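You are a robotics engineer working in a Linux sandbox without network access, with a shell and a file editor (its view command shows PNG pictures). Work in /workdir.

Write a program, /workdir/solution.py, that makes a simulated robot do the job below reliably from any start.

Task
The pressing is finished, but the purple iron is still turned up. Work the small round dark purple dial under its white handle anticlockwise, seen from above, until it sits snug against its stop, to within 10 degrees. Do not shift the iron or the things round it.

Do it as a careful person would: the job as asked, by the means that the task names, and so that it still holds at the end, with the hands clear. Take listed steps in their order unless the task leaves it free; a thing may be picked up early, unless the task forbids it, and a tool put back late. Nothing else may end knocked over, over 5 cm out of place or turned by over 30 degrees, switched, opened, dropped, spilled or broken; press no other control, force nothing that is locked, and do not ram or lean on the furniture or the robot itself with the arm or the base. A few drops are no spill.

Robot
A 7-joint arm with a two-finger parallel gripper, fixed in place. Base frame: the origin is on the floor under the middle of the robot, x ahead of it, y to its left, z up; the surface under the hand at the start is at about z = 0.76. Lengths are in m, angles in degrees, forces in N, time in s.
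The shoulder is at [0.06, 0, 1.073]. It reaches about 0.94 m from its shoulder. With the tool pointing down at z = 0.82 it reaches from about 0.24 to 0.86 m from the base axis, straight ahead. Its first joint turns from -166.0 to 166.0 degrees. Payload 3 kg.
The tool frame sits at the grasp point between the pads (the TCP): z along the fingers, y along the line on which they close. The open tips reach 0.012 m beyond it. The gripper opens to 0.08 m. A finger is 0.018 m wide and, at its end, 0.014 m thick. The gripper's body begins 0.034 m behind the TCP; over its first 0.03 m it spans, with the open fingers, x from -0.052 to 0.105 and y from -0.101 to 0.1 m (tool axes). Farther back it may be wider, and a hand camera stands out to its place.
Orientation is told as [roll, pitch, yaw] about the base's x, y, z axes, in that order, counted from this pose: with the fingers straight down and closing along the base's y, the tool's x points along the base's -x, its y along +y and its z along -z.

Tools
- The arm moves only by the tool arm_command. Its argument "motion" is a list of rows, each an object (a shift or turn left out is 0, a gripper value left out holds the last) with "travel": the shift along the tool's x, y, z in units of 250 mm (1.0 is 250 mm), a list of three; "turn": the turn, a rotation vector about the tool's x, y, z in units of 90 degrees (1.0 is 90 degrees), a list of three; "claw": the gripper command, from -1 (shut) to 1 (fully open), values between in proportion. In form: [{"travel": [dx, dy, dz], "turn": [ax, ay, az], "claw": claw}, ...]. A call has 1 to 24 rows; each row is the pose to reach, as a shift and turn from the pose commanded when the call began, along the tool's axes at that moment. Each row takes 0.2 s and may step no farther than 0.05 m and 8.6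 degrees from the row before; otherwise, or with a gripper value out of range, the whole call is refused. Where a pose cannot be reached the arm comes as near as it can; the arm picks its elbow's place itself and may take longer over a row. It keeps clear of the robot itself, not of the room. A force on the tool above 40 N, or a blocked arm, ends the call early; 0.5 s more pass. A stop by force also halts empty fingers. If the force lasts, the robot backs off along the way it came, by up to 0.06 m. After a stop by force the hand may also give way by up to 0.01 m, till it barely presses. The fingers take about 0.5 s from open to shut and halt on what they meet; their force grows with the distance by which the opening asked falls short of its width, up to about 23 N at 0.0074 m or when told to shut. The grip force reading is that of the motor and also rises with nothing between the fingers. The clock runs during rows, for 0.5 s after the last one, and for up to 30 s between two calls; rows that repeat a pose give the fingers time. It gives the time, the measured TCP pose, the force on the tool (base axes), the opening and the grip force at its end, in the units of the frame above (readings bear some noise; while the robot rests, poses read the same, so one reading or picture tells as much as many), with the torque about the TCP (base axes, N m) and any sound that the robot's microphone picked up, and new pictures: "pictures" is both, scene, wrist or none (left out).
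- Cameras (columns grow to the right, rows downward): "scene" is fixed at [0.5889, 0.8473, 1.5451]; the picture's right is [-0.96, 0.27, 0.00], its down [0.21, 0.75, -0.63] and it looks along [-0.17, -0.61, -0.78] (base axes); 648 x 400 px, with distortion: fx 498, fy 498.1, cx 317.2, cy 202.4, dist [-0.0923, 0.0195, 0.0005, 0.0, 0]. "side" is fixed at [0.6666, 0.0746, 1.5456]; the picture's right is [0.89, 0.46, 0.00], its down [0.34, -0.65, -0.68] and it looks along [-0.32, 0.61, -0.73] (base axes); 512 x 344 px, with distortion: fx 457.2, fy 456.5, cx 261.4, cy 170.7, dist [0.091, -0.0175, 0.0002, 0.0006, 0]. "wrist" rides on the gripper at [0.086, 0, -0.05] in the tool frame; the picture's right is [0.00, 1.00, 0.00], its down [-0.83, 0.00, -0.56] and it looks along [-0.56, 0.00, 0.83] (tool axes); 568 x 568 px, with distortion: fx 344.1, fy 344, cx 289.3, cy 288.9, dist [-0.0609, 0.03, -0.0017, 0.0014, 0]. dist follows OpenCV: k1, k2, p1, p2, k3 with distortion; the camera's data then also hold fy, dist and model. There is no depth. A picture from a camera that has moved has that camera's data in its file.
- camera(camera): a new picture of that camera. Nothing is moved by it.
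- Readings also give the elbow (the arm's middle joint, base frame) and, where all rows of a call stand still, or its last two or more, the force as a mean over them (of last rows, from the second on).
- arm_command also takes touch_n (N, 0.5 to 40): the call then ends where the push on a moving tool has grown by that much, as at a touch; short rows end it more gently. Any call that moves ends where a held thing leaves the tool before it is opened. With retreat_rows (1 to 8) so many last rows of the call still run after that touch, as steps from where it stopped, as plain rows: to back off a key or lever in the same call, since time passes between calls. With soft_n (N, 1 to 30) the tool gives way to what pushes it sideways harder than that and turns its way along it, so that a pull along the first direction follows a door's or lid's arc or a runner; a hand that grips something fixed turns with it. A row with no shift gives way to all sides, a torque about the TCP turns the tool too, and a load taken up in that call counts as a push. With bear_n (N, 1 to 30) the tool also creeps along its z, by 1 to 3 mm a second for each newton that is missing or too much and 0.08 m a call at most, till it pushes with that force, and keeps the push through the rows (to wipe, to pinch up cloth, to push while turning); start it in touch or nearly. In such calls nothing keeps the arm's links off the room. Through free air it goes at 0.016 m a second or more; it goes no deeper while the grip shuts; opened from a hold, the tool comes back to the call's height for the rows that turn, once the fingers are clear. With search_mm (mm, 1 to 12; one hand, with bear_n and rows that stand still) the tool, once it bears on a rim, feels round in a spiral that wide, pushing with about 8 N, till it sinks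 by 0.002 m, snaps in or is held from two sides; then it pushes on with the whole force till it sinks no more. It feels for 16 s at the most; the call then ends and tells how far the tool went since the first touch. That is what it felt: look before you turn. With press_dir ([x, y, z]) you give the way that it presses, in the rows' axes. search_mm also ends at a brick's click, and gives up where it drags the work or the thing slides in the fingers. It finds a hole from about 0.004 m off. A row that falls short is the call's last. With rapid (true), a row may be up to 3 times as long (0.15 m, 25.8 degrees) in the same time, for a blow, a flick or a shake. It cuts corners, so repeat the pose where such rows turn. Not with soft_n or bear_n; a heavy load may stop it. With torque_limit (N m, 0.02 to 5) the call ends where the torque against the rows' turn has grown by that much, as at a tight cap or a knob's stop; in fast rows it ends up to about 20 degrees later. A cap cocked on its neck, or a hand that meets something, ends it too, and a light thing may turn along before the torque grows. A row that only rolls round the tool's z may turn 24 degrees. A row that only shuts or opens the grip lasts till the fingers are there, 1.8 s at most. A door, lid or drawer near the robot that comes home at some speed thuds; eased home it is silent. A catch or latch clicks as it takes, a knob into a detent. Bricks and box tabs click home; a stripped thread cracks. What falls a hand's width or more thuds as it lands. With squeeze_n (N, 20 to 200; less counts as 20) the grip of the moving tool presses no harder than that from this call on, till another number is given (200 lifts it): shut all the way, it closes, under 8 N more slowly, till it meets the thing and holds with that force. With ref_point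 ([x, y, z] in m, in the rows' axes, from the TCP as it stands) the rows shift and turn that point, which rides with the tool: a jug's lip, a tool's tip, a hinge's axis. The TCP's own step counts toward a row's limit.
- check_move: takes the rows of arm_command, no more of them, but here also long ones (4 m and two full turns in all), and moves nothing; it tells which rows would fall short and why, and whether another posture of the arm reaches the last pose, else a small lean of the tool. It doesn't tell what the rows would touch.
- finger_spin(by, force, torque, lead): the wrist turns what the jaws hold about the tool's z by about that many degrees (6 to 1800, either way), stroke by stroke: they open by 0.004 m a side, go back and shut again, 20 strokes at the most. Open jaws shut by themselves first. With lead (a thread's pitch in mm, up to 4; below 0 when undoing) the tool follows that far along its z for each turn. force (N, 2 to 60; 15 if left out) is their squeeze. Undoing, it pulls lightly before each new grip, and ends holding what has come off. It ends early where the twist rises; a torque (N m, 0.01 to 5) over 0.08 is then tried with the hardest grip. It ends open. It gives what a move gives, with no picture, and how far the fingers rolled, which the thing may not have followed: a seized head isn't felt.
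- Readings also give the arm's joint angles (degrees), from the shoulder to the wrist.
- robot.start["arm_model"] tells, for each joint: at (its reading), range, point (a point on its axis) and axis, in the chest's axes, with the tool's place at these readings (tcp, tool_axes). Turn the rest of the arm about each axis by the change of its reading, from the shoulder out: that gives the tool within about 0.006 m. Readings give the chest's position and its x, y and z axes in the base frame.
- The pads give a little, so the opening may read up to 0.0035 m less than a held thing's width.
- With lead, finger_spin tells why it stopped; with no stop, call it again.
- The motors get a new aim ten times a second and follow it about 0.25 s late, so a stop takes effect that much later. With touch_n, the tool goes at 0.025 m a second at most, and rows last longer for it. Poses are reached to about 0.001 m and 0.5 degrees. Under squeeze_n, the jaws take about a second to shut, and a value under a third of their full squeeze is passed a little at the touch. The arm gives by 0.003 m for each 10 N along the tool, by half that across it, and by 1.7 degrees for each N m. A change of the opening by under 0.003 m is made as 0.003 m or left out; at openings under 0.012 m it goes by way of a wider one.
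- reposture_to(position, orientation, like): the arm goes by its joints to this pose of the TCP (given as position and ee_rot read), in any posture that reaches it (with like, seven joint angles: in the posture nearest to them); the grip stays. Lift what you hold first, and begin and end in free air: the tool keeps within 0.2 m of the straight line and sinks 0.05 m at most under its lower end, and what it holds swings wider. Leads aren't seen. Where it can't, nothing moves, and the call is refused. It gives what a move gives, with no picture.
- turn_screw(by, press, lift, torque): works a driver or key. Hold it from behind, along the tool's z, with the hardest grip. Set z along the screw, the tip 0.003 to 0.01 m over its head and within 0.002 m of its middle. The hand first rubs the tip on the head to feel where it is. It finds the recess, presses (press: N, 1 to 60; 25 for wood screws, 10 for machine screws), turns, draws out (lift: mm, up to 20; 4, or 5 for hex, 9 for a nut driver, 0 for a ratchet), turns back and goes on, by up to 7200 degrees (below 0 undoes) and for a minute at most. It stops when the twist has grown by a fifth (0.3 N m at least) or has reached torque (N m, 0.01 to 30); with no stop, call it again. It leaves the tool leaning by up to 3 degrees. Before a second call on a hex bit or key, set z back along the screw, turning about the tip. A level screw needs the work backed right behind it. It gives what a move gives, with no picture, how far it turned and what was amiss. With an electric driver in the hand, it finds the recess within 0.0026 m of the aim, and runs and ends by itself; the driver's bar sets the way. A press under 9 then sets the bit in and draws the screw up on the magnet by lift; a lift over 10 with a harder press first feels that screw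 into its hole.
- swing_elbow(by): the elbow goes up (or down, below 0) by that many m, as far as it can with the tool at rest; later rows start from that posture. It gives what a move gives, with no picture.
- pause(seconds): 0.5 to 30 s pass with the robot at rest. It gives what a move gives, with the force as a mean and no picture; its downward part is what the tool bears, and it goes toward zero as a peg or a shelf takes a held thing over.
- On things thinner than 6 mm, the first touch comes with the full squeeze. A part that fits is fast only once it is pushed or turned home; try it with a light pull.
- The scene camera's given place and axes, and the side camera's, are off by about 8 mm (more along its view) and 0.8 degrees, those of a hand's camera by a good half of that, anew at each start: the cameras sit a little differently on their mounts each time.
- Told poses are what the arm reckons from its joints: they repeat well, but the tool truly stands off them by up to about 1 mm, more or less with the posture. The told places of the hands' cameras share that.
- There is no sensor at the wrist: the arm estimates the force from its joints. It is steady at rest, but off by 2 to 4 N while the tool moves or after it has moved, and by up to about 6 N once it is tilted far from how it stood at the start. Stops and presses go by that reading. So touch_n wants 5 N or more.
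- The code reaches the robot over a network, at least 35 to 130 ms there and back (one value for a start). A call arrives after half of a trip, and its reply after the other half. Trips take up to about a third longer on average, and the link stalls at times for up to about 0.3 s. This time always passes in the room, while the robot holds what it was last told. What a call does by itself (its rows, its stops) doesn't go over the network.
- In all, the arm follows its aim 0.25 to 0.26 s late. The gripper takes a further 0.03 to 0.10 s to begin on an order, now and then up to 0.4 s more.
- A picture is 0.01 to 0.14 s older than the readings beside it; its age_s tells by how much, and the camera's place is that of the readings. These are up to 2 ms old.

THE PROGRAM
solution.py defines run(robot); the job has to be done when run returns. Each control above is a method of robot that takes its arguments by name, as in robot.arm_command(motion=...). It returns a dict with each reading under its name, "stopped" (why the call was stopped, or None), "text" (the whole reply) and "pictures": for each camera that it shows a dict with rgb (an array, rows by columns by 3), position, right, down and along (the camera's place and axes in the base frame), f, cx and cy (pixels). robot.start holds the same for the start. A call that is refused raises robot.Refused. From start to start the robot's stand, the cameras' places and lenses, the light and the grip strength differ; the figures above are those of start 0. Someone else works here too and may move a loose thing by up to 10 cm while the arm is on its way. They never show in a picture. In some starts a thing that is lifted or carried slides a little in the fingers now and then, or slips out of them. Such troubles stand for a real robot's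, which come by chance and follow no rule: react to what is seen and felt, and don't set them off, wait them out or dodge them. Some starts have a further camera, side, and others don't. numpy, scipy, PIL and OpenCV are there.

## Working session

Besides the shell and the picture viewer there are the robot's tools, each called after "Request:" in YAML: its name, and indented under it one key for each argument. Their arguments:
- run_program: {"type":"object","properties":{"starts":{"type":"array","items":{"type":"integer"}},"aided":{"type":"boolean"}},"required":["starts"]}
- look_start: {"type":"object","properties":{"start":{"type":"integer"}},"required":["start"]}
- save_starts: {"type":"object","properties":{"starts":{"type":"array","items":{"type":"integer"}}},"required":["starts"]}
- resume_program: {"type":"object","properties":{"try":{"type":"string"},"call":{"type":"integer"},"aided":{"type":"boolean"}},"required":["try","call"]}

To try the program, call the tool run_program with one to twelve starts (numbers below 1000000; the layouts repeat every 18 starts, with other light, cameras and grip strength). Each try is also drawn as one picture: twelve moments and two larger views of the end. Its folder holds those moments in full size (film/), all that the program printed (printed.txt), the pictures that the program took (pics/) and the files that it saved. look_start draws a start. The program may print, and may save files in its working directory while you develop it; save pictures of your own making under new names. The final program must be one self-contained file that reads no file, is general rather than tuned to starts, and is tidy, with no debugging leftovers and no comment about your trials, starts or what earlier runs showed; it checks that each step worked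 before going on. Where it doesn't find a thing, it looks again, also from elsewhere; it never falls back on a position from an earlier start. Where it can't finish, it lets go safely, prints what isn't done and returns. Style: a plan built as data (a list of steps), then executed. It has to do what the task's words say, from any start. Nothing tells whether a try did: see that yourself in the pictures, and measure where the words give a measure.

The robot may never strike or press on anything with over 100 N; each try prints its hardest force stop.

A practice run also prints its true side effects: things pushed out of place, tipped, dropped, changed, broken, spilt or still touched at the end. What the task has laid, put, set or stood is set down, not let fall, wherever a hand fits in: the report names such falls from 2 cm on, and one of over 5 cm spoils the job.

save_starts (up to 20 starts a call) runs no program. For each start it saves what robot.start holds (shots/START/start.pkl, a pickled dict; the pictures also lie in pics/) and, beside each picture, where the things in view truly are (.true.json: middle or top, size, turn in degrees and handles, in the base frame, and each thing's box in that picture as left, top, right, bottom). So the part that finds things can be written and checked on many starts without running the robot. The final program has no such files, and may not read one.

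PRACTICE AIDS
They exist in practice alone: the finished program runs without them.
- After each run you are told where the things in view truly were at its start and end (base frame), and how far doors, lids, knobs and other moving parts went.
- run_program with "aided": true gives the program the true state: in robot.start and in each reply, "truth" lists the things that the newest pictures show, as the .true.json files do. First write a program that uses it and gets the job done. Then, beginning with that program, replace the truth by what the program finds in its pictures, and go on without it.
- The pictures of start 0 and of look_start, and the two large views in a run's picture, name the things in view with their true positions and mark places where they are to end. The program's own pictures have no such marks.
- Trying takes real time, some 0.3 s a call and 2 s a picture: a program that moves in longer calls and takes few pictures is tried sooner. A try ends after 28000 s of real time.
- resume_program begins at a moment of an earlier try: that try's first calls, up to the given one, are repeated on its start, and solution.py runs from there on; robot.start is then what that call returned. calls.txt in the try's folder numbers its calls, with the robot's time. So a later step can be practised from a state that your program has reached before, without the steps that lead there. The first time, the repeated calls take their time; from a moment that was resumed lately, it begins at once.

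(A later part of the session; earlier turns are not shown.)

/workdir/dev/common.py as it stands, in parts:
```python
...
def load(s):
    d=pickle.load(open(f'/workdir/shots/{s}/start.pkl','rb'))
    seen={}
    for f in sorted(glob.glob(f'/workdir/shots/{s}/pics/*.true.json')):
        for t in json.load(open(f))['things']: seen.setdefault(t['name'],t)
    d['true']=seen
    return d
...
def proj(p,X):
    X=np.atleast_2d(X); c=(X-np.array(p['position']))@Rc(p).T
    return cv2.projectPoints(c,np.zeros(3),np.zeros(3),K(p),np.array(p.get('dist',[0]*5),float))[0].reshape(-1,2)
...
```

Request:
run_program:
  starts: [0,1,3,4,5,6,7,8,9,10,11,17]
  aided: true

```text
start 0: the program ran to its end; ended at 43 s after 25 calls; force stops 0; side effects: none; picture: runs/005_start0/film.png
truly, at the start (base frame, m): iron heat dial middle [0.565, 0.53, 0.844], turned to 120.0 degrees (shut 0.0, open 270.0); spray bottle trigger middle [0.248, 0.453, 0.935], turned to -0.0 degrees (shut 0.0, open 20.0); spray bottle middle [0.285, 0.453, 0.87], turned 0.0 degrees; hand vacuum power button middle [0.594, 0.368, 0.912], slid to -0.0 (shut 0.0, open 0.002); hand vacuum middle [0.514, 0.368, 0.836], turned 0.0 degrees; brown gift box lid middle [0.275, 0.57, 0.79], turned -90.0 degrees; ink pad lid middle [0.223, 0.368, 0.762], turned to 180.0 degrees (shut 0.0, open 180.0); rubber stamp middle [0.155, 0.46, 0.799], turned -10.0 degrees; brown gift box middle [0.275, 0.57, 0.777], turned -90.0 degrees; iron middle [0.55, 0.53, 0.841], turned 0.0 degrees; ink pad middle [0.149, 0.368, 0.766], turned -90.0 degrees; silicone iron rest middle [0.55, 0.53, 0.762], turned -90.0 degrees
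truly, at the end (base frame, m): iron heat dial middle [0.565, 0.531, 0.844], turned to -0.0 degrees (shut 0.0, open 270.0); hand vacuum power button middle [0.594, 0.368, 0.912], slid to -0.0 (shut 0.0, open 0.002); hand vacuum middle [0.514, 0.368, 0.836], turned 0.0 degrees; spray bottle trigger middle [0.248, 0.453, 0.935], turned to -0.0 degrees (shut 0.0, open 20.0); spray bottle middle [0.285, 0.453, 0.87], turned 0.0 degrees; iron middle [0.551, 0.53, 0.841], turned 0.0 degrees; silicone iron rest middle [0.55, 0.53, 0.762], turned -90.0 degrees; brown gift box lid middle [0.275, 0.57, 0.79], turned -90.0 degrees; ink pad lid middle [0.223, 0.368, 0.762], turned to 180.0 degrees (shut 0.0, open 180.0); brown gift box middle [0.275, 0.57, 0.777], turned -90.0 degrees; rubber stamp middle [0.155, 0.46, 0.799], turned -10.0 degrees; desk lamp middle [0.836, 0.405, 0.988], turned -90.0 degrees; ink pad middle [0.149, 0.368, 0.766], turned -90.0 degrees
truly, parts that move: iron heat dial turns from 0 (shut) to 270 (open) degrees: 120 at the start, -0 to 120.2 on the way, -0 at the end; spray bottle trigger turns from 0 (shut) to 20 (open) degrees: -0 at the start, -0 to -0 on the way, -0 at the end; hand vacuum power button slides from 0 (shut) to 2 (open) mm: -0 at the start, -0 to -0 on the way, -0 at the end; ink pad lid turns from 0 (shut) to 180 (open) degrees: 180 at the start, 180 to 180 on the way, 180 at the end; desk lamp switch slides from 0 (shut) to 2 (open) mm: -0 at the start, -0 to -0 on the way, -0 at the end
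touch 5 0.001650282359904798 [ 0.         -0.02681005  0.85830766]
63.8 -0.0 -0.0

start 1: the program ran to its end; ended at 44 s after 24 calls; force stops 0; side effects: none; picture: runs/005_start1/film.png
truly, at the start (base frame, m): iron heat dial middle [0.665, 0.53, 0.844], turned to 120.0 degrees (shut 0.0, open 270.0); spray bottle trigger middle [0.348, 0.453, 0.935], turned to -0.0 degrees (shut 0.0, open 20.0); spray bottle middle [0.385, 0.453, 0.87], turned 0.0 degrees; rubber stamp middle [0.255, 0.46, 0.799], turned -10.0 degrees; brown gift box lid middle [0.375, 0.57, 0.79], turned -90.0 degrees; ink pad middle [0.249, 0.368, 0.766], turned -90.0 degrees; ink pad lid middle [0.323, 0.368, 0.762], turned to 180.0 degrees (shut 0.0, open 180.0); order card middle [0.245, 0.575, 0.76], turned -93.0 degrees; brown gift box middle [0.375, 0.57, 0.777], turned -90.0 degrees
truly, at the end (base frame, m): iron heat dial middle [0.665, 0.53, 0.844], turned to 0.0 degrees (shut 0.0, open 270.0); hand vacuum power button middle [0.694, 0.368, 0.912], slid to -0.0 (shut 0.0, open 0.002); hand vacuum middle [0.614, 0.368, 0.836], turned 0.0 degrees; spray bottle trigger middle [0.348, 0.453, 0.935], turned to -0.0 degrees (shut 0.0, open 20.0); spray bottle middle [0.385, 0.453, 0.87], turned 0.0 degrees; iron middle [0.651, 0.53, 0.841], turned 0.0 degrees; silicone iron rest middle [0.65, 0.53, 0.762], turned -90.0 degrees; brown gift box lid middle [0.375, 0.57, 0.79], turned -90.0 degrees; ink pad lid middle [0.323, 0.368, 0.762], turned to 180.0 degrees (shut 0.0, open 180.0); brown gift box middle [0.375, 0.57, 0.777], turned -90.0 degrees; rubber stamp middle [0.255, 0.46, 0.799], turned -10.0 degrees; desk lamp middle [0.936, 0.405, 0.988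], turned -90.0 degrees; ink pad middle [0.249, 0.368, 0.766], turned -90.0 degrees
truly, parts that move: iron heat dial turns from 0 (shut) to 270 (open) degrees: 120 at the start, 0 to 121.3 on the way, 0 at the end; spray bottle trigger turns from 0 (shut) to 20 (open) degrees: -0 at the start, -0 to -0 on the way, -0 at the end; ink pad lid turns from 0 (shut) to 180 (open) degrees: 180 at the start, 180 to 180 on the way, 180 at the end; hand vacuum power button slides from 0 (shut) to 2 (open) mm: -0 at the start, -0 to -0 on the way, -0 at the end; desk lamp switch slides from 0 (shut) to 2 (open) mm: -0 at the start, -0 to -0 on the way, -0 at the end
touch 4 0.001394325780589714 [ 0.         -0.02728831  0.85887763]
66.0 11.6 0.0

start 3: the program ran to its end; ended at 44 s after 25 calls; force stops 0; side effects: none; picture: runs/005_start3/film.png
truly, at the start (base frame, m): iron heat dial middle [0.565, 0.53, 0.844], turned to 120.0 degrees (shut 0.0, open 270.0); spray bottle trigger middle [0.248, 0.453, 0.935], turned to -0.0 degrees (shut 0.0, open 20.0); spray bottle middle [0.285, 0.453, 0.87], turned 0.0 degrees; ink pad lid middle [0.223, 0.368, 0.762], turned to 180.0 degrees (shut 0.0, open 180.0); hand vacuum power button middle [0.594, 0.368, 0.912], slid to -0.0 (shut 0.0, open 0.002); ink pad middle [0.149, 0.368, 0.766], turned -90.0 degrees; rubber stamp middle [0.155, 0.46, 0.799], turned -10.0 degrees
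truly, at the end (base frame, m): iron heat dial middle [0.565, 0.53, 0.844], turned to 0.0 degrees (shut 0.0, open 270.0); hand vacuum power button middle [0.594, 0.368, 0.912], slid to -0.0 (shut 0.0, open 0.002); hand vacuum middle [0.514, 0.368, 0.836], turned 0.0 degrees; spray bottle trigger middle [0.248, 0.453, 0.935], turned to -0.0 degrees (shut 0.0, open 20.0); spray bottle middle [0.285, 0.453, 0.87], turned 0.0 degrees; iron middle [0.551, 0.53, 0.841], turned 0.0 degrees; silicone iron rest middle [0.55, 0.53, 0.762], turned -90.0 degrees; brown gift box lid middle [0.275, 0.57, 0.79], turned -90.0 degrees; ink pad lid middle [0.223, 0.368, 0.762], turned to 180.0 degrees (shut 0.0, open 180.0); brown gift box middle [0.275, 0.57, 0.777], turned -90.0 degrees; rubber stamp middle [0.155, 0.46, 0.799], turned -10.0 degrees; desk lamp middle [0.836, 0.405, 0.988], turned -90.0 degrees; ink pad middle [0.149, 0.368, 0.766], turned -90.0 degrees
truly, parts that move: iron heat dial turns from 0 (shut) to 270 (open) degrees: 120 at the start, 0 to 121.8 on the way, 0 at the end; spray bottle trigger turns from 0 (shut) to 20 (open) degrees: -0 at the start, -0 to -0 on the way, -0 at the end; ink pad lid turns from 0 (shut) to 180 (open) degrees: 180 at the start, 180 to 180 on the way, 180 at the end; hand vacuum power button slides from 0 (shut) to 2 (open) mm: -0 at the start, -0 to -0 on the way, -0 at the end; desk lamp switch slides from 0 (shut) to 2 (open) mm: -0 at the start, -0 to -0 on the way, -0 at the end
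touch 5 0.0013658656050912197 [ 0.         -0.02662723  0.85808978]
65.9 12.9 0.0

start 4: the program ran to its end; ended at 45 s after 25 calls; force stops 0; side effects: none; picture: runs/005_start4/film.png
truly, at the start (base frame, m): iron heat dial middle [0.665, 0.53, 0.844], turned to 120.0 degrees (shut 0.0, open 270.0); spray bottle trigger middle [0.348, 0.453, 0.935], turned to -0.0 degrees (shut 0.0, open 20.0); spray bottle middle [0.385, 0.453, 0.87], turned 0.0 degrees; rubber stamp middle [0.255, 0.46, 0.799], turned -10.0 degrees; ink pad middle [0.249, 0.368, 0.766], turned -90.0 degrees; ink pad lid middle [0.323, 0.368, 0.762], turned to 180.0 degrees (shut 0.0, open 180.0); brown gift box lid middle [0.375, 0.57, 0.79], turned -90.0 degrees
truly, at the end (base frame, m): iron heat dial middle [0.665, 0.53, 0.844], turned to 0.0 degrees (shut 0.0, open 270.0); hand vacuum power button middle [0.694, 0.368, 0.912], slid to -0.0 (shut 0.0, open 0.002); hand vacuum middle [0.614, 0.368, 0.836], turned 0.0 degrees; spray bottle trigger middle [0.348, 0.453, 0.935], turned to -0.0 degrees (shut 0.0, open 20.0); spray bottle middle [0.385, 0.453, 0.87], turned 0.0 degrees; iron middle [0.651, 0.53, 0.841], turned 0.0 degrees; silicone iron rest middle [0.65, 0.53, 0.762], turned -90.0 degrees; brown gift box lid middle [0.375, 0.57, 0.79], turned -90.0 degrees; ink pad lid middle [0.323, 0.368, 0.762], turned to 180.0 degrees (shut 0.0, open 180.0); brown gift box middle [0.375, 0.57, 0.777], turned -90.0 degrees; rubber stamp middle [0.255, 0.46, 0.799], turned -10.0 degrees; desk lamp middle [0.936, 0.405, 0.988], turned -90.0 degrees; ink pad middle [0.249, 0.368, 0.766], turned -90.0 degrees
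truly, parts that move: iron heat dial turns from 0 (shut) to 270 (open) degrees: 120 at the start, 0 to 120 on the way, 0 at the end; spray bottle trigger turns from 0 (shut) to 20 (open) degrees: -0 at the start, -0 to -0 on the way, -0 at the end; ink pad lid turns from 0 (shut) to 180 (open) degrees: 180 at the start, 180 to 180 on the way, 180 at the end; hand vacuum power button slides from 0 (shut) to 2 (open) mm: -0 at the start, -0 to -0 on the way, -0 at the end; desk lamp switch slides from 0 (shut) to 2 (open) mm: -0 at the start, -0 to -0 on the way, -0 at the end
touch 5 0.001497073471280934 [ 0.         -0.02671157  0.85819029]
63.8 9.7 0.0

start 5: the program ran to its end; ended at 47 s after 26 calls; force stops 0; side effects: none; picture: runs/005_start5/film.png
truly, at the start (base frame, m): iron heat dial middle [0.615, 0.48, 0.844], turned to 120.0 degrees (shut 0.0, open 270.0); spray bottle trigger middle [0.298, 0.403, 0.935], turned to -0.0 degrees (shut 0.0, open 20.0); spray bottle middle [0.335, 0.403, 0.87], turned 0.0 degrees; hand vacuum power button middle [0.644, 0.318, 0.912], slid to -0.0 (shut 0.0, open 0.002); ink pad lid middle [0.273, 0.318, 0.762], turned to 180.0 degrees (shut 0.0, open 180.0); ink pad middle [0.199, 0.318, 0.766], turned -90.0 degrees; rubber stamp middle [0.205, 0.41, 0.799], turned -10.0 degrees; hand vacuum middle [0.564, 0.318, 0.836], turned 0.0 degrees; brown gift box lid middle [0.325, 0.52, 0.79], turned -90.0 degrees
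truly, at the end (base frame, m): iron heat dial middle [0.615, 0.48, 0.844], turned to 0.0 degrees (shut 0.0, open 270.0); hand vacuum power button middle [0.644, 0.318, 0.912], slid to -0.0 (shut 0.0, open 0.002); hand vacuum middle [0.564, 0.318, 0.836], turned 0.0 degrees; spray bottle trigger middle [0.298, 0.403, 0.935], turned to -0.0 degrees (shut 0.0, open 20.0); spray bottle middle [0.335, 0.403, 0.87], turned 0.0 degrees; iron middle [0.601, 0.48, 0.841], turned 0.0 degrees; silicone iron rest middle [0.6, 0.48, 0.762], turned -90.0 degrees; brown gift box lid middle [0.325, 0.52, 0.79], turned -90.0 degrees; ink pad lid middle [0.273, 0.318, 0.762], turned to 180.0 degrees (shut 0.0, open 180.0); brown gift box middle [0.325, 0.52, 0.777], turned -90.0 degrees; rubber stamp middle [0.205, 0.41, 0.799], turned -10.0 degrees; desk lamp middle [0.886, 0.355, 0.988], turned -90.0 degrees; ink pad middle [0.199, 0.318, 0.766], turned -90.0 degrees
truly, parts that move: iron heat dial turns from 0 (shut) to 270 (open) degrees: 120 at the start, 0 to 120.9 on the way, 0 at the end; spray bottle trigger turns from 0 (shut) to 20 (open) degrees: -0 at the start, -0 to -0 on the way, -0 at the end; hand vacuum power button slides from 0 (shut) to 2 (open) mm: -0 at the start, -0 to -0 on the way, -0 at the end; ink pad lid turns from 0 (shut) to 180 (open) degrees: 180 at the start, 180 to 180 on the way, 180 at the end; desk lamp switch slides from 0 (shut) to 2 (open) mm: -0 at the start, -0 to -0 on the way, -0 at the end
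touch 6 0.0018446105225038338 [ 0.         -0.02629218  0.85769048]
67.8 13.2 0.0

start 6: the program ran to its end; ended at 43 s after 26 calls; force stops 0; side effects: none; picture: runs/005_start6/film.png
truly, at the start (base frame, m): iron heat dial middle [0.565, 0.53, 0.844], turned to 120.0 degrees (shut 0.0, open 270.0); spray bottle trigger middle [0.248, 0.453, 0.935], turned to -0.0 degrees (shut 0.0, open 20.0); hand vacuum power button middle [0.594, 0.368, 0.912], slid to -0.0 (shut 0.0, open 0.002); spray bottle middle [0.285, 0.453, 0.87], turned 0.0 degrees; hand vacuum middle [0.514, 0.368, 0.836], turned 0.0 degrees; ink pad lid middle [0.223, 0.368, 0.762], turned to 180.0 degrees (shut 0.0, open 180.0); iron middle [0.55, 0.53, 0.841], turned 0.0 degrees; brown gift box lid middle [0.275, 0.57, 0.79], turned -90.0 degrees; rubber stamp middle [0.155, 0.46, 0.799], turned -10.0 degrees; silicone iron rest middle [0.55, 0.53, 0.762], turned -90.0 degrees; brown gift box middle [0.275, 0.57, 0.777], turned -90.0 degrees; ink pad middle [0.149, 0.368, 0.766], turned -90.0 degrees
truly, at the end (base frame, m): iron heat dial middle [0.566, 0.531, 0.844], turned to 0.0 degrees (shut 0.0, open 270.0); hand vacuum power button middle [0.594, 0.368, 0.912], slid to -0.0 (shut 0.0, open 0.002); hand vacuum middle [0.514, 0.368, 0.836], turned 0.0 degrees; spray bottle trigger middle [0.248, 0.453, 0.935], turned to -0.0 degrees (shut 0.0, open 20.0); spray bottle middle [0.285, 0.453, 0.87], turned 0.0 degrees; iron middle [0.551, 0.53, 0.841], turned 0.0 degrees; silicone iron rest middle [0.55, 0.53, 0.762], turned -90.0 degrees; brown gift box lid middle [0.275, 0.57, 0.79], turned -90.0 degrees; ink pad lid middle [0.223, 0.368, 0.762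], turned to 180.0 degrees (shut 0.0, open 180.0); brown gift box middle [0.275, 0.57, 0.777], turned -90.0 degrees; rubber stamp middle [0.155, 0.46, 0.799], turned -10.0 degrees; desk lamp middle [0.836, 0.405, 0.988], turned -90.0 degrees; ink pad middle [0.149, 0.368, 0.766], turned -90.0 degrees
truly, parts that move: iron heat dial turns from 0 (shut) to 270 (open) degrees: 120 at the start, 0 to 120.5 on the way, 0 at the end; spray bottle trigger turns from 0 (shut) to 20 (open) degrees: -0 at the start, -0 to -0 on the way, -0 at the end; hand vacuum power button slides from 0 (shut) to 2 (open) mm: -0 at the start, -0 to -0 on the way, -0 at the end; ink pad lid turns from 0 (shut) to 180 (open) degrees: 180 at the start, 180 to 180 on the way, 180 at the end; desk lamp switch slides from 0 (shut) to 2 (open) mm: -0 at the start, -0 to -0 on the way, -0 at the end
touch 6 0.0019212149668154732 [ 0.         -0.02634142  0.85774916]
64.3 0.0 0.0

start 7: the program ran to its end; ended at 46 s after 25 calls; force stops 0; side effects: none; picture: runs/005_start7/film.png
truly, at the start (base frame, m): iron heat dial middle [0.665, 0.53, 0.844], turned to 120.0 degrees (shut 0.0, open 270.0); hand vacuum power button middle [0.694, 0.368, 0.912], slid to -0.0 (shut 0.0, open 0.002); spray bottle trigger middle [0.348, 0.453, 0.935], turned to -0.0 degrees (shut 0.0, open 20.0); hand vacuum middle [0.614, 0.368, 0.836], turned 0.0 degrees; spray bottle middle [0.385, 0.453, 0.87], turned 0.0 degrees
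truly, at the end (base frame, m): iron heat dial middle [0.665, 0.53, 0.844], turned to 0.0 degrees (shut 0.0, open 270.0); hand vacuum power button middle [0.694, 0.368, 0.912], slid to -0.0 (shut 0.0, open 0.002); hand vacuum middle [0.614, 0.368, 0.836], turned 0.0 degrees; spray bottle trigger middle [0.348, 0.453, 0.935], turned to -0.0 degrees (shut 0.0, open 20.0); spray bottle middle [0.385, 0.453, 0.87], turned 0.0 degrees; iron middle [0.65, 0.53, 0.841], turned 0.0 degrees; silicone iron rest middle [0.65, 0.53, 0.762], turned -90.0 degrees; brown gift box lid middle [0.375, 0.57, 0.79], turned -90.0 degrees; ink pad lid middle [0.323, 0.368, 0.762], turned to 180.0 degrees (shut 0.0, open 180.0); brown gift box middle [0.375, 0.57, 0.777], turned -90.0 degrees; rubber stamp middle [0.255, 0.46, 0.799], turned -10.0 degrees; desk lamp middle [0.936, 0.405, 0.988], turned -90.0 degrees; ink pad middle [0.249, 0.368, 0.766], turned -90.0 degrees
truly, parts that move: iron heat dial turns from 0 (shut) to 270 (open) degrees: 120 at the start, 0 to 121.2 on the way, 0 at the end; hand vacuum power button slides from 0 (shut) to 2 (open) mm: -0 at the start, -0 to -0 on the way, -0 at the end; spray bottle trigger turns from 0 (shut) to 20 (open) degrees: -0 at the start, -0 to -0 on the way, -0 at the end; ink pad lid turns from 0 (shut) to 180 (open) degrees: 180 at the start, 180 to 180 on the way, 180 at the end; desk lamp switch slides from 0 (shut) to 2 (open) mm: -0 at the start, -0 to -0 on the way, -0 at the end
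touch 5 0.0013042371883749222 [ 0.         -0.02658762  0.85804257]
71.7 25.4 0.0

start 8: the program ran to its end; ended at 46 s after 25 calls; force stops 0; side effects: none; picture: runs/005_start8/film.png
truly, at the start (base frame, m): iron heat dial middle [0.615, 0.48, 0.844], turned to 120.0 degrees (shut 0.0, open 270.0); spray bottle trigger middle [0.298, 0.403, 0.935], turned to -0.0 degrees (shut 0.0, open 20.0); rubber stamp middle [0.205, 0.41, 0.799], turned -10.0 degrees
truly, at the end (base frame, m): iron heat dial middle [0.615, 0.48, 0.844], turned to -0.0 degrees (shut 0.0, open 270.0); hand vacuum power button middle [0.644, 0.318, 0.912], slid to -0.0 (shut 0.0, open 0.002); hand vacuum middle [0.564, 0.318, 0.836], turned 0.0 degrees; spray bottle trigger middle [0.298, 0.403, 0.935], turned to -0.0 degrees (shut 0.0, open 20.0); spray bottle middle [0.335, 0.403, 0.87], turned 0.0 degrees; iron middle [0.6, 0.48, 0.841], turned 0.0 degrees; silicone iron rest middle [0.6, 0.48, 0.762], turned -90.0 degrees; brown gift box lid middle [0.325, 0.52, 0.79], turned -90.0 degrees; ink pad lid middle [0.273, 0.318, 0.762], turned to 180.0 degrees (shut 0.0, open 180.0); brown gift box middle [0.325, 0.52, 0.777], turned -90.0 degrees; rubber stamp middle [0.205, 0.41, 0.799], turned -10.0 degrees; desk lamp middle [0.886, 0.355, 0.988], turned -90.0 degrees; ink pad middle [0.199, 0.318, 0.766], turned -90.0 degrees
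truly, parts that move: iron heat dial turns from 0 (shut) to 270 (open) degrees: 120 at the start, -0 to 120.1 on the way, -0 at the end; spray bottle trigger turns from 0 (shut) to 20 (open) degrees: -0 at the start, -0 to -0 on the way, -0 at the end; hand vacuum power button slides from 0 (shut) to 2 (open) mm: -0 at the start, -0 to -0 on the way, -0 at the end; ink pad lid turns from 0 (shut) to 180 (open) degrees: 180 at the start, 180 to 180 on the way, 180 at the end; bead spinner power button slides from 0 (shut) to 2 (open) mm: -0 at the start, -0 to -0 on the way, -0 at the end
touch 5 0.001227632744063247 [ 0.         -0.02653838  0.85798389]
65.6 14.0 -0.0

start 9: the program ran to its end; ended at 46 s after 26 calls; force stops 0; side effects: none; picture: runs/005_start9/film.png
truly, at the start (base frame, m): iron heat dial middle [0.665, 0.53, 0.844], turned to 120.0 degrees (shut 0.0, open 270.0); spray bottle trigger middle [0.348, 0.453, 0.935], turned to -0.0 degrees (shut 0.0, open 20.0); spray bottle middle [0.385, 0.453, 0.87], turned 0.0 degrees; rubber stamp middle [0.255, 0.46, 0.799], turned -10.0 degrees; ink pad middle [0.249, 0.368, 0.766], turned -90.0 degrees; ink pad lid middle [0.323, 0.368, 0.762], turned to 180.0 degrees (shut 0.0, open 180.0); brown gift box lid middle [0.375, 0.57, 0.79], turned -90.0 degrees; order card middle [0.245, 0.575, 0.76], turned -93.0 degrees; brown gift box middle [0.375, 0.57, 0.777], turned -90.0 degrees
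truly, at the end (base frame, m): iron heat dial middle [0.665, 0.53, 0.844], turned to 0.0 degrees (shut 0.0, open 270.0); hand vacuum power button middle [0.694, 0.368, 0.912], slid to -0.0 (shut 0.0, open 0.002); hand vacuum middle [0.614, 0.368, 0.836], turned 0.0 degrees; spray bottle trigger middle [0.348, 0.453, 0.935], turned to -0.0 degrees (shut 0.0, open 20.0); spray bottle middle [0.385, 0.453, 0.87], turned 0.0 degrees; iron middle [0.651, 0.53, 0.841], turned 0.0 degrees; silicone iron rest middle [0.65, 0.53, 0.762], turned -90.0 degrees; brown gift box lid middle [0.375, 0.57, 0.79], turned -90.0 degrees; ink pad lid middle [0.323, 0.368, 0.762], turned to 180.0 degrees (shut 0.0, open 180.0); brown gift box middle [0.375, 0.57, 0.777], turned -90.0 degrees; rubber stamp middle [0.255, 0.46, 0.799], turned -10.0 degrees; desk lamp middle [0.936, 0.405, 0.988], turned -90.0 degrees; ink pad middle [0.249, 0.368, 0.766], turned -90.0 degrees
truly, parts that move: iron heat dial turns from 0 (shut) to 270 (open) degrees: 120 at the start, 0 to 120.6 on the way, 0 at the end; spray bottle trigger turns from 0 (shut) to 20 (open) degrees: -0 at the start, -0 to -0 on the way, -0 at the end; ink pad lid turns from 0 (shut) to 180 (open) degrees: 180 at the start, 180 to 180 on the way, 180 at the end; hand vacuum power button slides from 0 (shut) to 2 (open) mm: -0 at the start, -0 to -0 on the way, -0 at the end; desk lamp switch slides from 0 (shut) to 2 (open) mm: -0 at the start, -0 to -0 on the way, -0 at the end
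touch 6 0.002101725566378243 [ 0.         -0.02645745  0.85788744]
64.0 10.6 0.0

start 10: the program ran to its end; ended at 46 s after 26 calls; force stops 0; side effects: none; picture: runs/005_start10/film.png
truly, at the start (base frame, m): iron heat dial middle [0.615, 0.48, 0.844], turned to 120.0 degrees (shut 0.0, open 270.0); spray bottle trigger middle [0.298, 0.403, 0.935], turned to -0.0 degrees (shut 0.0, open 20.0); rubber stamp middle [0.205, 0.41, 0.799], turned -10.0 degrees; order card middle [0.195, 0.525, 0.76], turned -93.0 degrees; spray bottle middle [0.335, 0.403, 0.87], turned 0.0 degrees; brown gift box lid middle [0.325, 0.52, 0.79], turned -90.0 degrees; brown gift box middle [0.325, 0.52, 0.777], turned -90.0 degrees; ink pad middle [0.199, 0.318, 0.766], turned -90.0 degrees; ink pad lid middle [0.273, 0.318, 0.762], turned to 180.0 degrees (shut 0.0, open 180.0)
truly, at the end (base frame, m): iron heat dial middle [0.616, 0.481, 0.844], turned to 0.0 degrees (shut 0.0, open 270.0); hand vacuum power button middle [0.644, 0.318, 0.912], slid to -0.0 (shut 0.0, open 0.002); hand vacuum middle [0.564, 0.318, 0.836], turned 0.0 degrees; spray bottle trigger middle [0.298, 0.403, 0.935], turned to -0.0 degrees (shut 0.0, open 20.0); spray bottle middle [0.335, 0.403, 0.87], turned 0.0 degrees; iron middle [0.601, 0.48, 0.841], turned 0.0 degrees; silicone iron rest middle [0.6, 0.48, 0.762], turned -90.0 degrees; brown gift box lid middle [0.325, 0.52, 0.79], turned -90.0 degrees; ink pad lid middle [0.273, 0.318, 0.762], turned to 180.0 degrees (shut 0.0, open 180.0); brown gift box middle [0.325, 0.52, 0.777], turned -90.0 degrees; rubber stamp middle [0.205, 0.41, 0.799], turned -10.0 degrees; desk lamp middle [0.886, 0.355, 0.988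], turned -90.0 degrees; ink pad middle [0.199, 0.318, 0.766], turned -90.0 degrees
truly, parts that move: iron heat dial turns from 0 (shut) to 270 (open) degrees: 120 at the start, 0 to 121 on the way, 0 at the end; spray bottle trigger turns from 0 (shut) to 20 (open) degrees: -0 at the start, -0 to -0 on the way, -0 at the end; ink pad lid turns from 0 (shut) to 180 (open) degrees: 180 at the start, 180 to 180 on the way, 180 at the end; hand vacuum power button slides from 0 (shut) to 2 (open) mm: -0 at the start, -0 to -0 on the way, -0 at the end; bead spinner power button slides from 0 (shut) to 2 (open) mm: -0 at the start, -0 to -0 on the way, -0 at the end
touch 6 0.0018939132558767682 [ 0.         -0.02632387  0.85772824]
65.7 11.4 0.0

start 11: the program ran to its end; ended at 44 s after 25 calls; force stops 0; side effects: none; picture: runs/005_start11/film.png
truly, at the start (base frame, m): iron heat dial middle [0.665, 0.53, 0.844], turned to 120.0 degrees (shut 0.0, open 270.0); spray bottle trigger middle [0.348, 0.453, 0.935], turned to -0.0 degrees (shut 0.0, open 20.0); spray bottle middle [0.385, 0.453, 0.87], turned 0.0 degrees; ink pad lid middle [0.323, 0.368, 0.762], turned to 180.0 degrees (shut 0.0, open 180.0); ink pad middle [0.249, 0.368, 0.766], turned -90.0 degrees; rubber stamp middle [0.255, 0.46, 0.799], turned -10.0 degrees
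truly, at the end (base frame, m): iron heat dial middle [0.665, 0.53, 0.844], turned to 0.0 degrees (shut 0.0, open 270.0); hand vacuum power button middle [0.694, 0.368, 0.912], slid to -0.0 (shut 0.0, open 0.002); hand vacuum middle [0.614, 0.368, 0.836], turned 0.0 degrees; spray bottle trigger middle [0.348, 0.453, 0.935], turned to -0.0 degrees (shut 0.0, open 20.0); spray bottle middle [0.385, 0.453, 0.87], turned 0.0 degrees; iron middle [0.651, 0.53, 0.841], turned 0.0 degrees; silicone iron rest middle [0.65, 0.53, 0.762], turned -90.0 degrees; brown gift box lid middle [0.375, 0.57, 0.79], turned -90.0 degrees; ink pad lid middle [0.323, 0.368, 0.762], turned to 180.0 degrees (shut 0.0, open 180.0); brown gift box middle [0.375, 0.57, 0.777], turned -90.0 degrees; rubber stamp middle [0.255, 0.46, 0.799], turned -10.0 degrees; desk lamp middle [0.936, 0.405, 0.988], turned -90.0 degrees; ink pad middle [0.249, 0.368, 0.766], turned -90.0 degrees
truly, parts that move: iron heat dial turns from 0 (shut) to 270 (open) degrees: 120 at the start, 0 to 120.1 on the way, 0 at the end; spray bottle trigger turns from 0 (shut) to 20 (open) degrees: -0 at the start, -0 to -0 on the way, -0 at the end; ink pad lid turns from 0 (shut) to 180 (open) degrees: 180 at the start, 180 to 180 on the way, 180 at the end; hand vacuum power button slides from 0 (shut) to 2 (open) mm: -0 at the start, -0 to -0 on the way, -0 at the end; desk lamp switch slides from 0 (shut) to 2 (open) mm: -0 at the start, -0 to -0 on the way, -0 at the end
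touch 5 0.001447770737907964 [ 0.         -0.02667988  0.85815252]
67.0 20.2 0.0

start 17: the program ran to its end; ended at 45 s after 26 calls; force stops 0; side effects: none; picture: runs/005_start17/film.png
truly, at the start (base frame, m): iron heat dial middle [0.615, 0.48, 0.844], turned to 120.0 degrees (shut 0.0, open 270.0); ball of yarn middle [0.8, -0.11, 0.899], turned -65.0 degrees
truly, at the end (base frame, m): iron heat dial middle [0.615, 0.48, 0.844], turned to 0.0 degrees (shut 0.0, open 270.0); hand vacuum power button middle [0.644, 0.318, 0.912], slid to -0.0 (shut 0.0, open 0.002); hand vacuum middle [0.564, 0.318, 0.836], turned 0.0 degrees; spray bottle trigger middle [0.298, 0.403, 0.935], turned to -0.0 degrees (shut 0.0, open 20.0); spray bottle middle [0.335, 0.403, 0.87], turned 0.0 degrees; iron middle [0.6, 0.48, 0.841], turned 0.0 degrees; silicone iron rest middle [0.6, 0.48, 0.762], turned -90.0 degrees; brown gift box lid middle [0.325, 0.52, 0.79], turned -90.0 degrees; ink pad lid middle [0.273, 0.318, 0.762], turned to 180.0 degrees (shut 0.0, open 180.0); brown gift box middle [0.325, 0.52, 0.777], turned -90.0 degrees; rubber stamp middle [0.205, 0.41, 0.799], turned -10.0 degrees; desk lamp middle [0.886, 0.355, 0.988], turned -90.0 degrees; ink pad middle [0.199, 0.318, 0.766], turned -90.0 degrees
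truly, parts that move: iron heat dial turns from 0 (shut) to 270 (open) degrees: 120 at the start, 0 to 120 on the way, 0 at the end; spray bottle trigger turns from 0 (shut) to 20 (open) degrees: -0 at the start, -0 to -0 on the way, -0 at the end; hand vacuum power button slides from 0 (shut) to 2 (open) mm: -0 at the start, -0 to -0 on the way, -0 at the end; ink pad lid turns from 0 (shut) to 180 (open) degrees: 180 at the start, 180 to 180 on the way, 180 at the end; desk lamp switch slides from 0 (shut) to 2 (open) mm: -0 at the start, -0 to -0 on the way, -0 at the end
touch 6 0.0022795858216886847 [ 0.         -0.02657177  0.85802369]
81.6 32.6 0.0
```

```bash
cd /workdir; ls runs/005_start0; cat > dev/data.py <<'E'
from common import *
import os
S=[0,1,3,4,5,6,7,8,9,10,11,17]
def log(s): return pickle.load(open(f'/workdir/runs/005_start{s}/log.pkl','rb'))
def dial(r): return [t for t in r['truth'] if t['name']=='iron heat dial'][0]
E
cd dev; python3 -c "
from data import *
rows=[]
for s in S:
    L=log(s); D=np.array(dial(L[0][1])['centre']); t=[]
    for tag,r in L:
        if tag in('start','end'): continue
        p=r['pictures']['wrist']; u,v=proj(p,D)[0].astype(int)
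        im=cv2.copyMakeBorder(p['rgb'][...,::-1],100,100,100,100,0)
        t.append(im[v+100-62:v+100+62,u+100-62:u+100+62])
    rows.append(np.hstack(t))
im=np.hstack([np.vstack(rows[:6]),np.vstack(rows[6:])])
cv2.imwrite('../viz/m.png',cv2.resize(im,None,fx=1.15,fy=1.15,interpolation=cv2.INTER_CUBIC))
t=[]
for s in S:
    L=log(s); t.append(cv2.resize(L[3][1]['pictures']['wrist']['rgb'][...,::-1],(400,400),interpolation=cv2.INTER_AREA))
cv2.imwrite('../viz/m2.png',np.vstack([np.hstack(t[i:i+4]) for i in (0,4,8)]))
"
```

```text
calls.txt
film
film.png
log.pkl
pics
printed.txt
solution.py
```

View /workdir/viz/m.png

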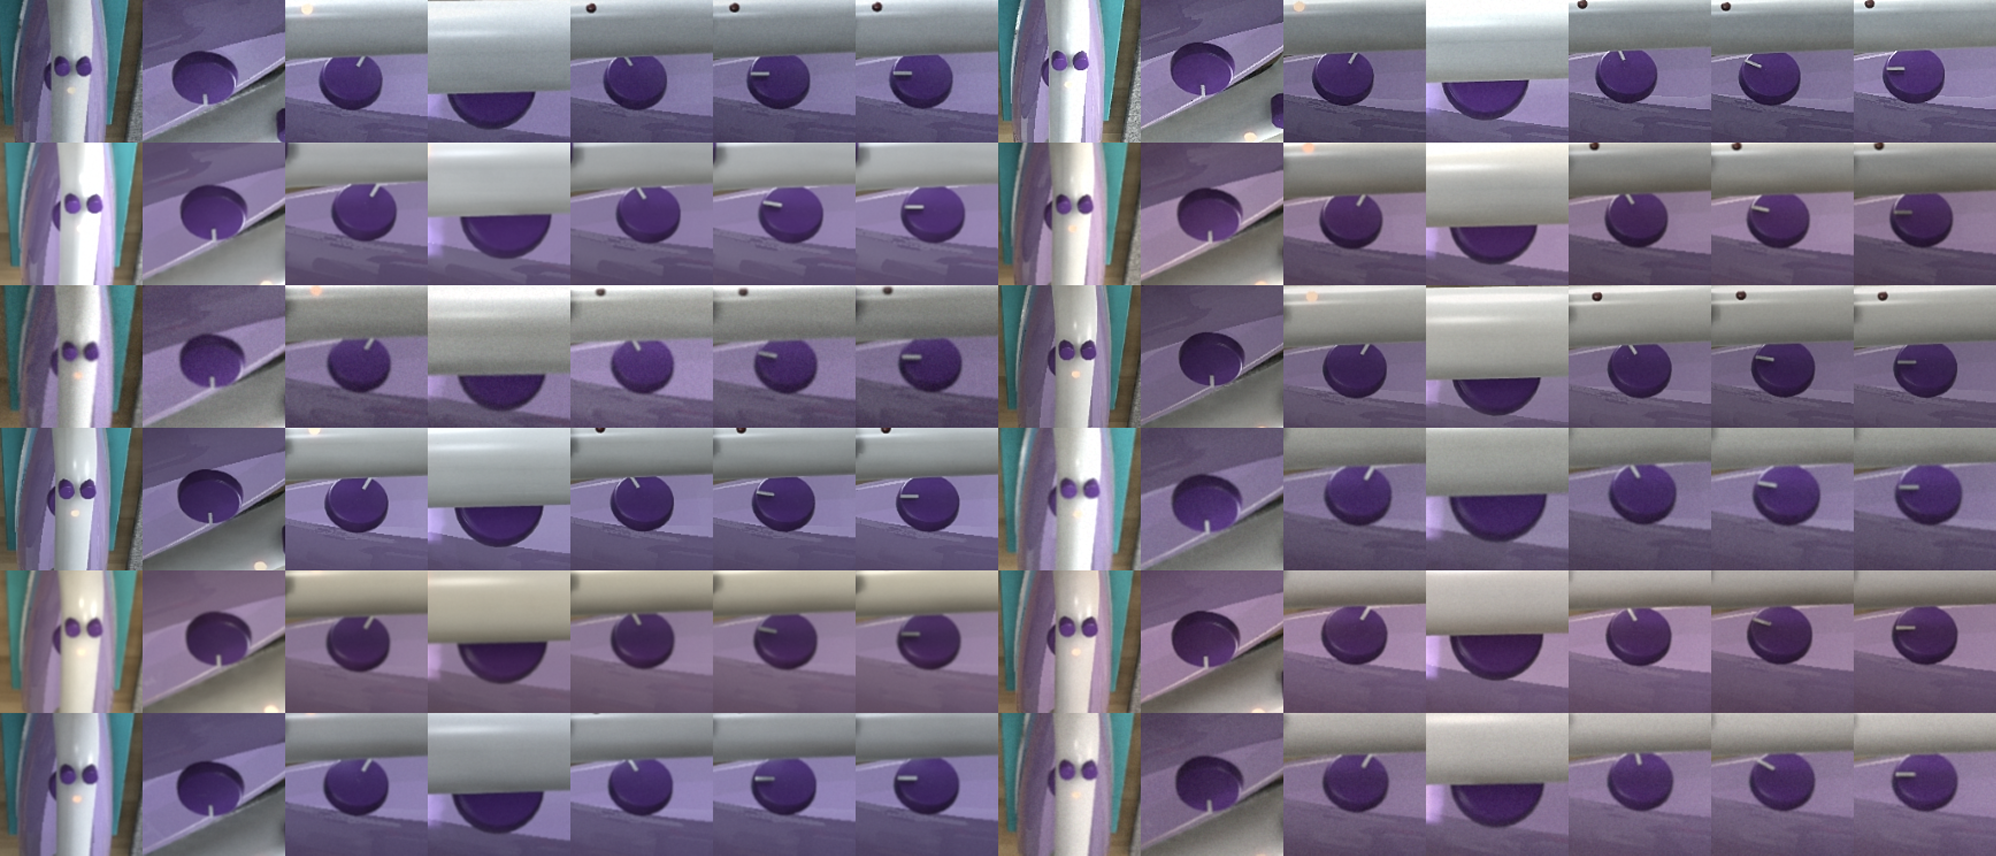

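View /workdir/viz/m2.png

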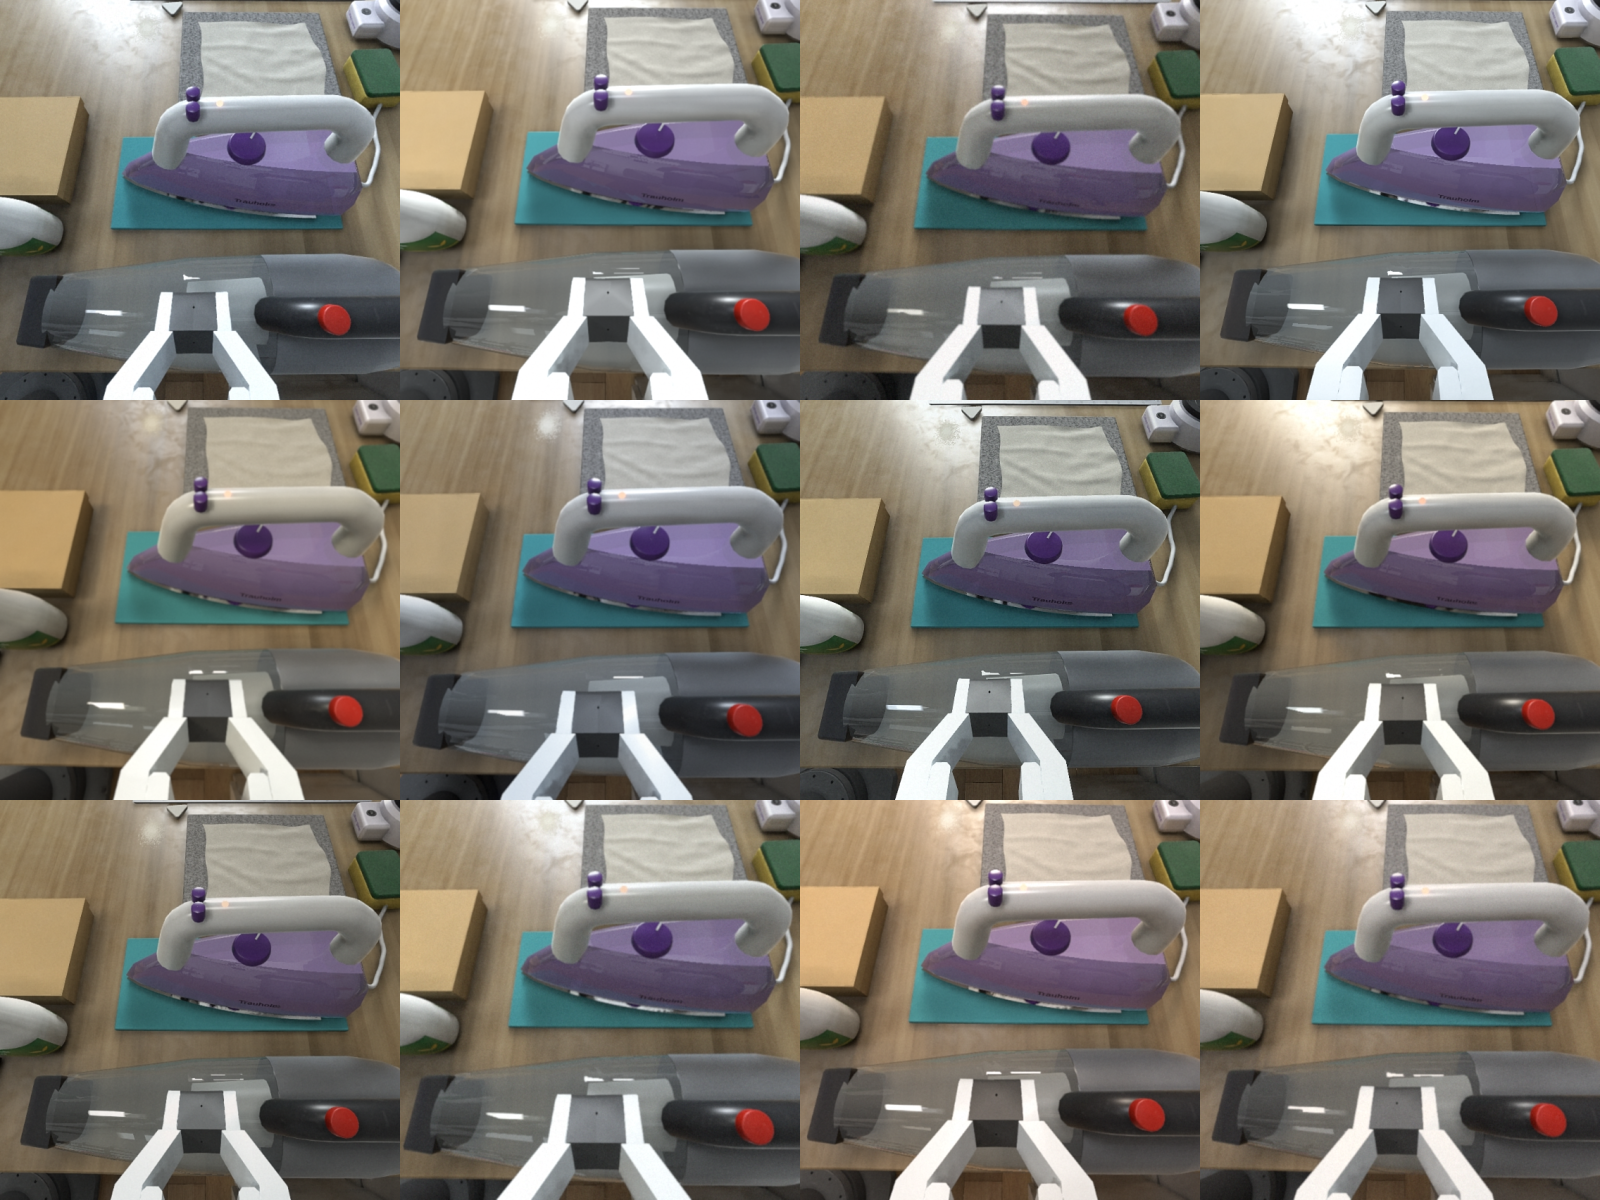

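```bash
cd /workdir/dev; cat > col.py <<'E'
from data import *
def mask(rgb):
    r,g,b=np.moveaxis(np.log(cv2.GaussianBlur(rgb.astype(np.float32),(0,0),1.2)+8),2,0)
    a,bb=r-g,b-g
    return (a+bb>.26)&(a>-.03)&(bb>.08),a,bb
t=[]
for s in range(18):
    d=load(s)
    for c in ('scene','side'):
        rgb=d['pictures'][c]['rgb'];m,a,b=mask(rgb)
        v=(rgb*.45).astype(np.uint8);v[m]=(255,255,0);v[m&(a+b>1.05)]=(255,0,0)
        t.append(cv2.resize(v[...,::-1],(324,200),interpolation=cv2.INTER_AREA))
cv2.imwrite('../viz/m.png',np.vstack([np.hstack(t[i:i+6]) for i in range(0,36,6)]))
for s in S:
    L=log(s);D=np.array(dial(L[0][1])['centre']);o=[]
    for k in (2,3):
        p=L[k][1]['pictures']['wrist'];m,a,b=mask(p['rgb'])
        for off in ([0,-.003,.005],[.045,-.005,-.005],[.02,-.04,-.04],[.02,-.012,.055]):
            u,v=proj(p,D+off)[0].astype(int);o.append('%5.2f,%5.2f'%(np.median(a[v-3:v+4,u-3:u+4]),np.median(b[v-3:v+4,u-3:u+4])))
    print(s,' | '.join(o))
E
python3 col.py
```

```text
0  0.26, 0.65 |  0.09, 0.31 |  0.14, 0.38 | -0.05, 0.03 |  0.26, 0.66 |  0.06, 0.26 |  0.11, 0.37 | -0.05, 0.04
1  0.37, 0.70 |  0.12, 0.29 |  0.14, 0.30 | -0.01,-0.00 |  0.39, 0.73 |  0.11, 0.27 |  0.15, 0.27 | -0.01,-0.01
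3  0.37, 0.72 |  0.12, 0.28 |  0.16, 0.28 | -0.01,-0.01 |  0.36, 0.68 |  0.11, 0.26 |  0.15, 0.32 | -0.01,-0.02
4  0.31, 0.67 |  0.10, 0.30 |  0.14, 0.34 | -0.03, 0.01 |  0.34, 0.72 |  0.07, 0.27 |  0.14, 0.34 | -0.03, 0.01
5  0.35, 0.58 |  0.14, 0.23 |  0.19, 0.24 |  0.04,-0.09 |  0.38, 0.63 |  0.14, 0.20 |  0.19, 0.23 |  0.04,-0.10
6  0.33, 0.72 |  0.10, 0.32 |  0.13, 0.34 | -0.03, 0.02 |  0.32, 0.70 |  0.09, 0.30 |  0.13, 0.34 | -0.02, 0.03
7  0.34, 0.68 |  0.10, 0.27 |  0.14, 0.34 | -0.03, 0.01 |  0.35, 0.70 |  0.09, 0.26 |  0.14, 0.35 | -0.04, 0.02
8  0.38, 0.57 |  0.16, 0.21 |  0.22, 0.28 |  0.03,-0.05 |  0.41, 0.63 |  0.14, 0.20 |  0.20, 0.30 |  0.00,-0.02
9  0.36, 0.65 |  0.13, 0.26 |  0.17, 0.28 | -0.00,-0.04 |  0.37, 0.67 |  0.12, 0.23 |  0.16, 0.28 |  0.00,-0.03
10  0.36, 0.70 |  0.13, 0.28 |  0.16, 0.29 |  0.01,-0.01 |  0.41, 0.76 |  0.11, 0.26 |  0.16, 0.28 |  0.02,-0.03
11  0.40, 0.56 |  0.19, 0.22 |  0.22, 0.27 |  0.05,-0.03 |  0.45, 0.65 |  0.16, 0.20 |  0.24, 0.22 |  0.07,-0.07
17  0.38, 0.63 |  0.17, 0.26 |  0.18, 0.28 |  0.03,-0.03 |  0.42, 0.67 |  0.14, 0.23 |  0.19, 0.26 |  0.04,-0.03
```

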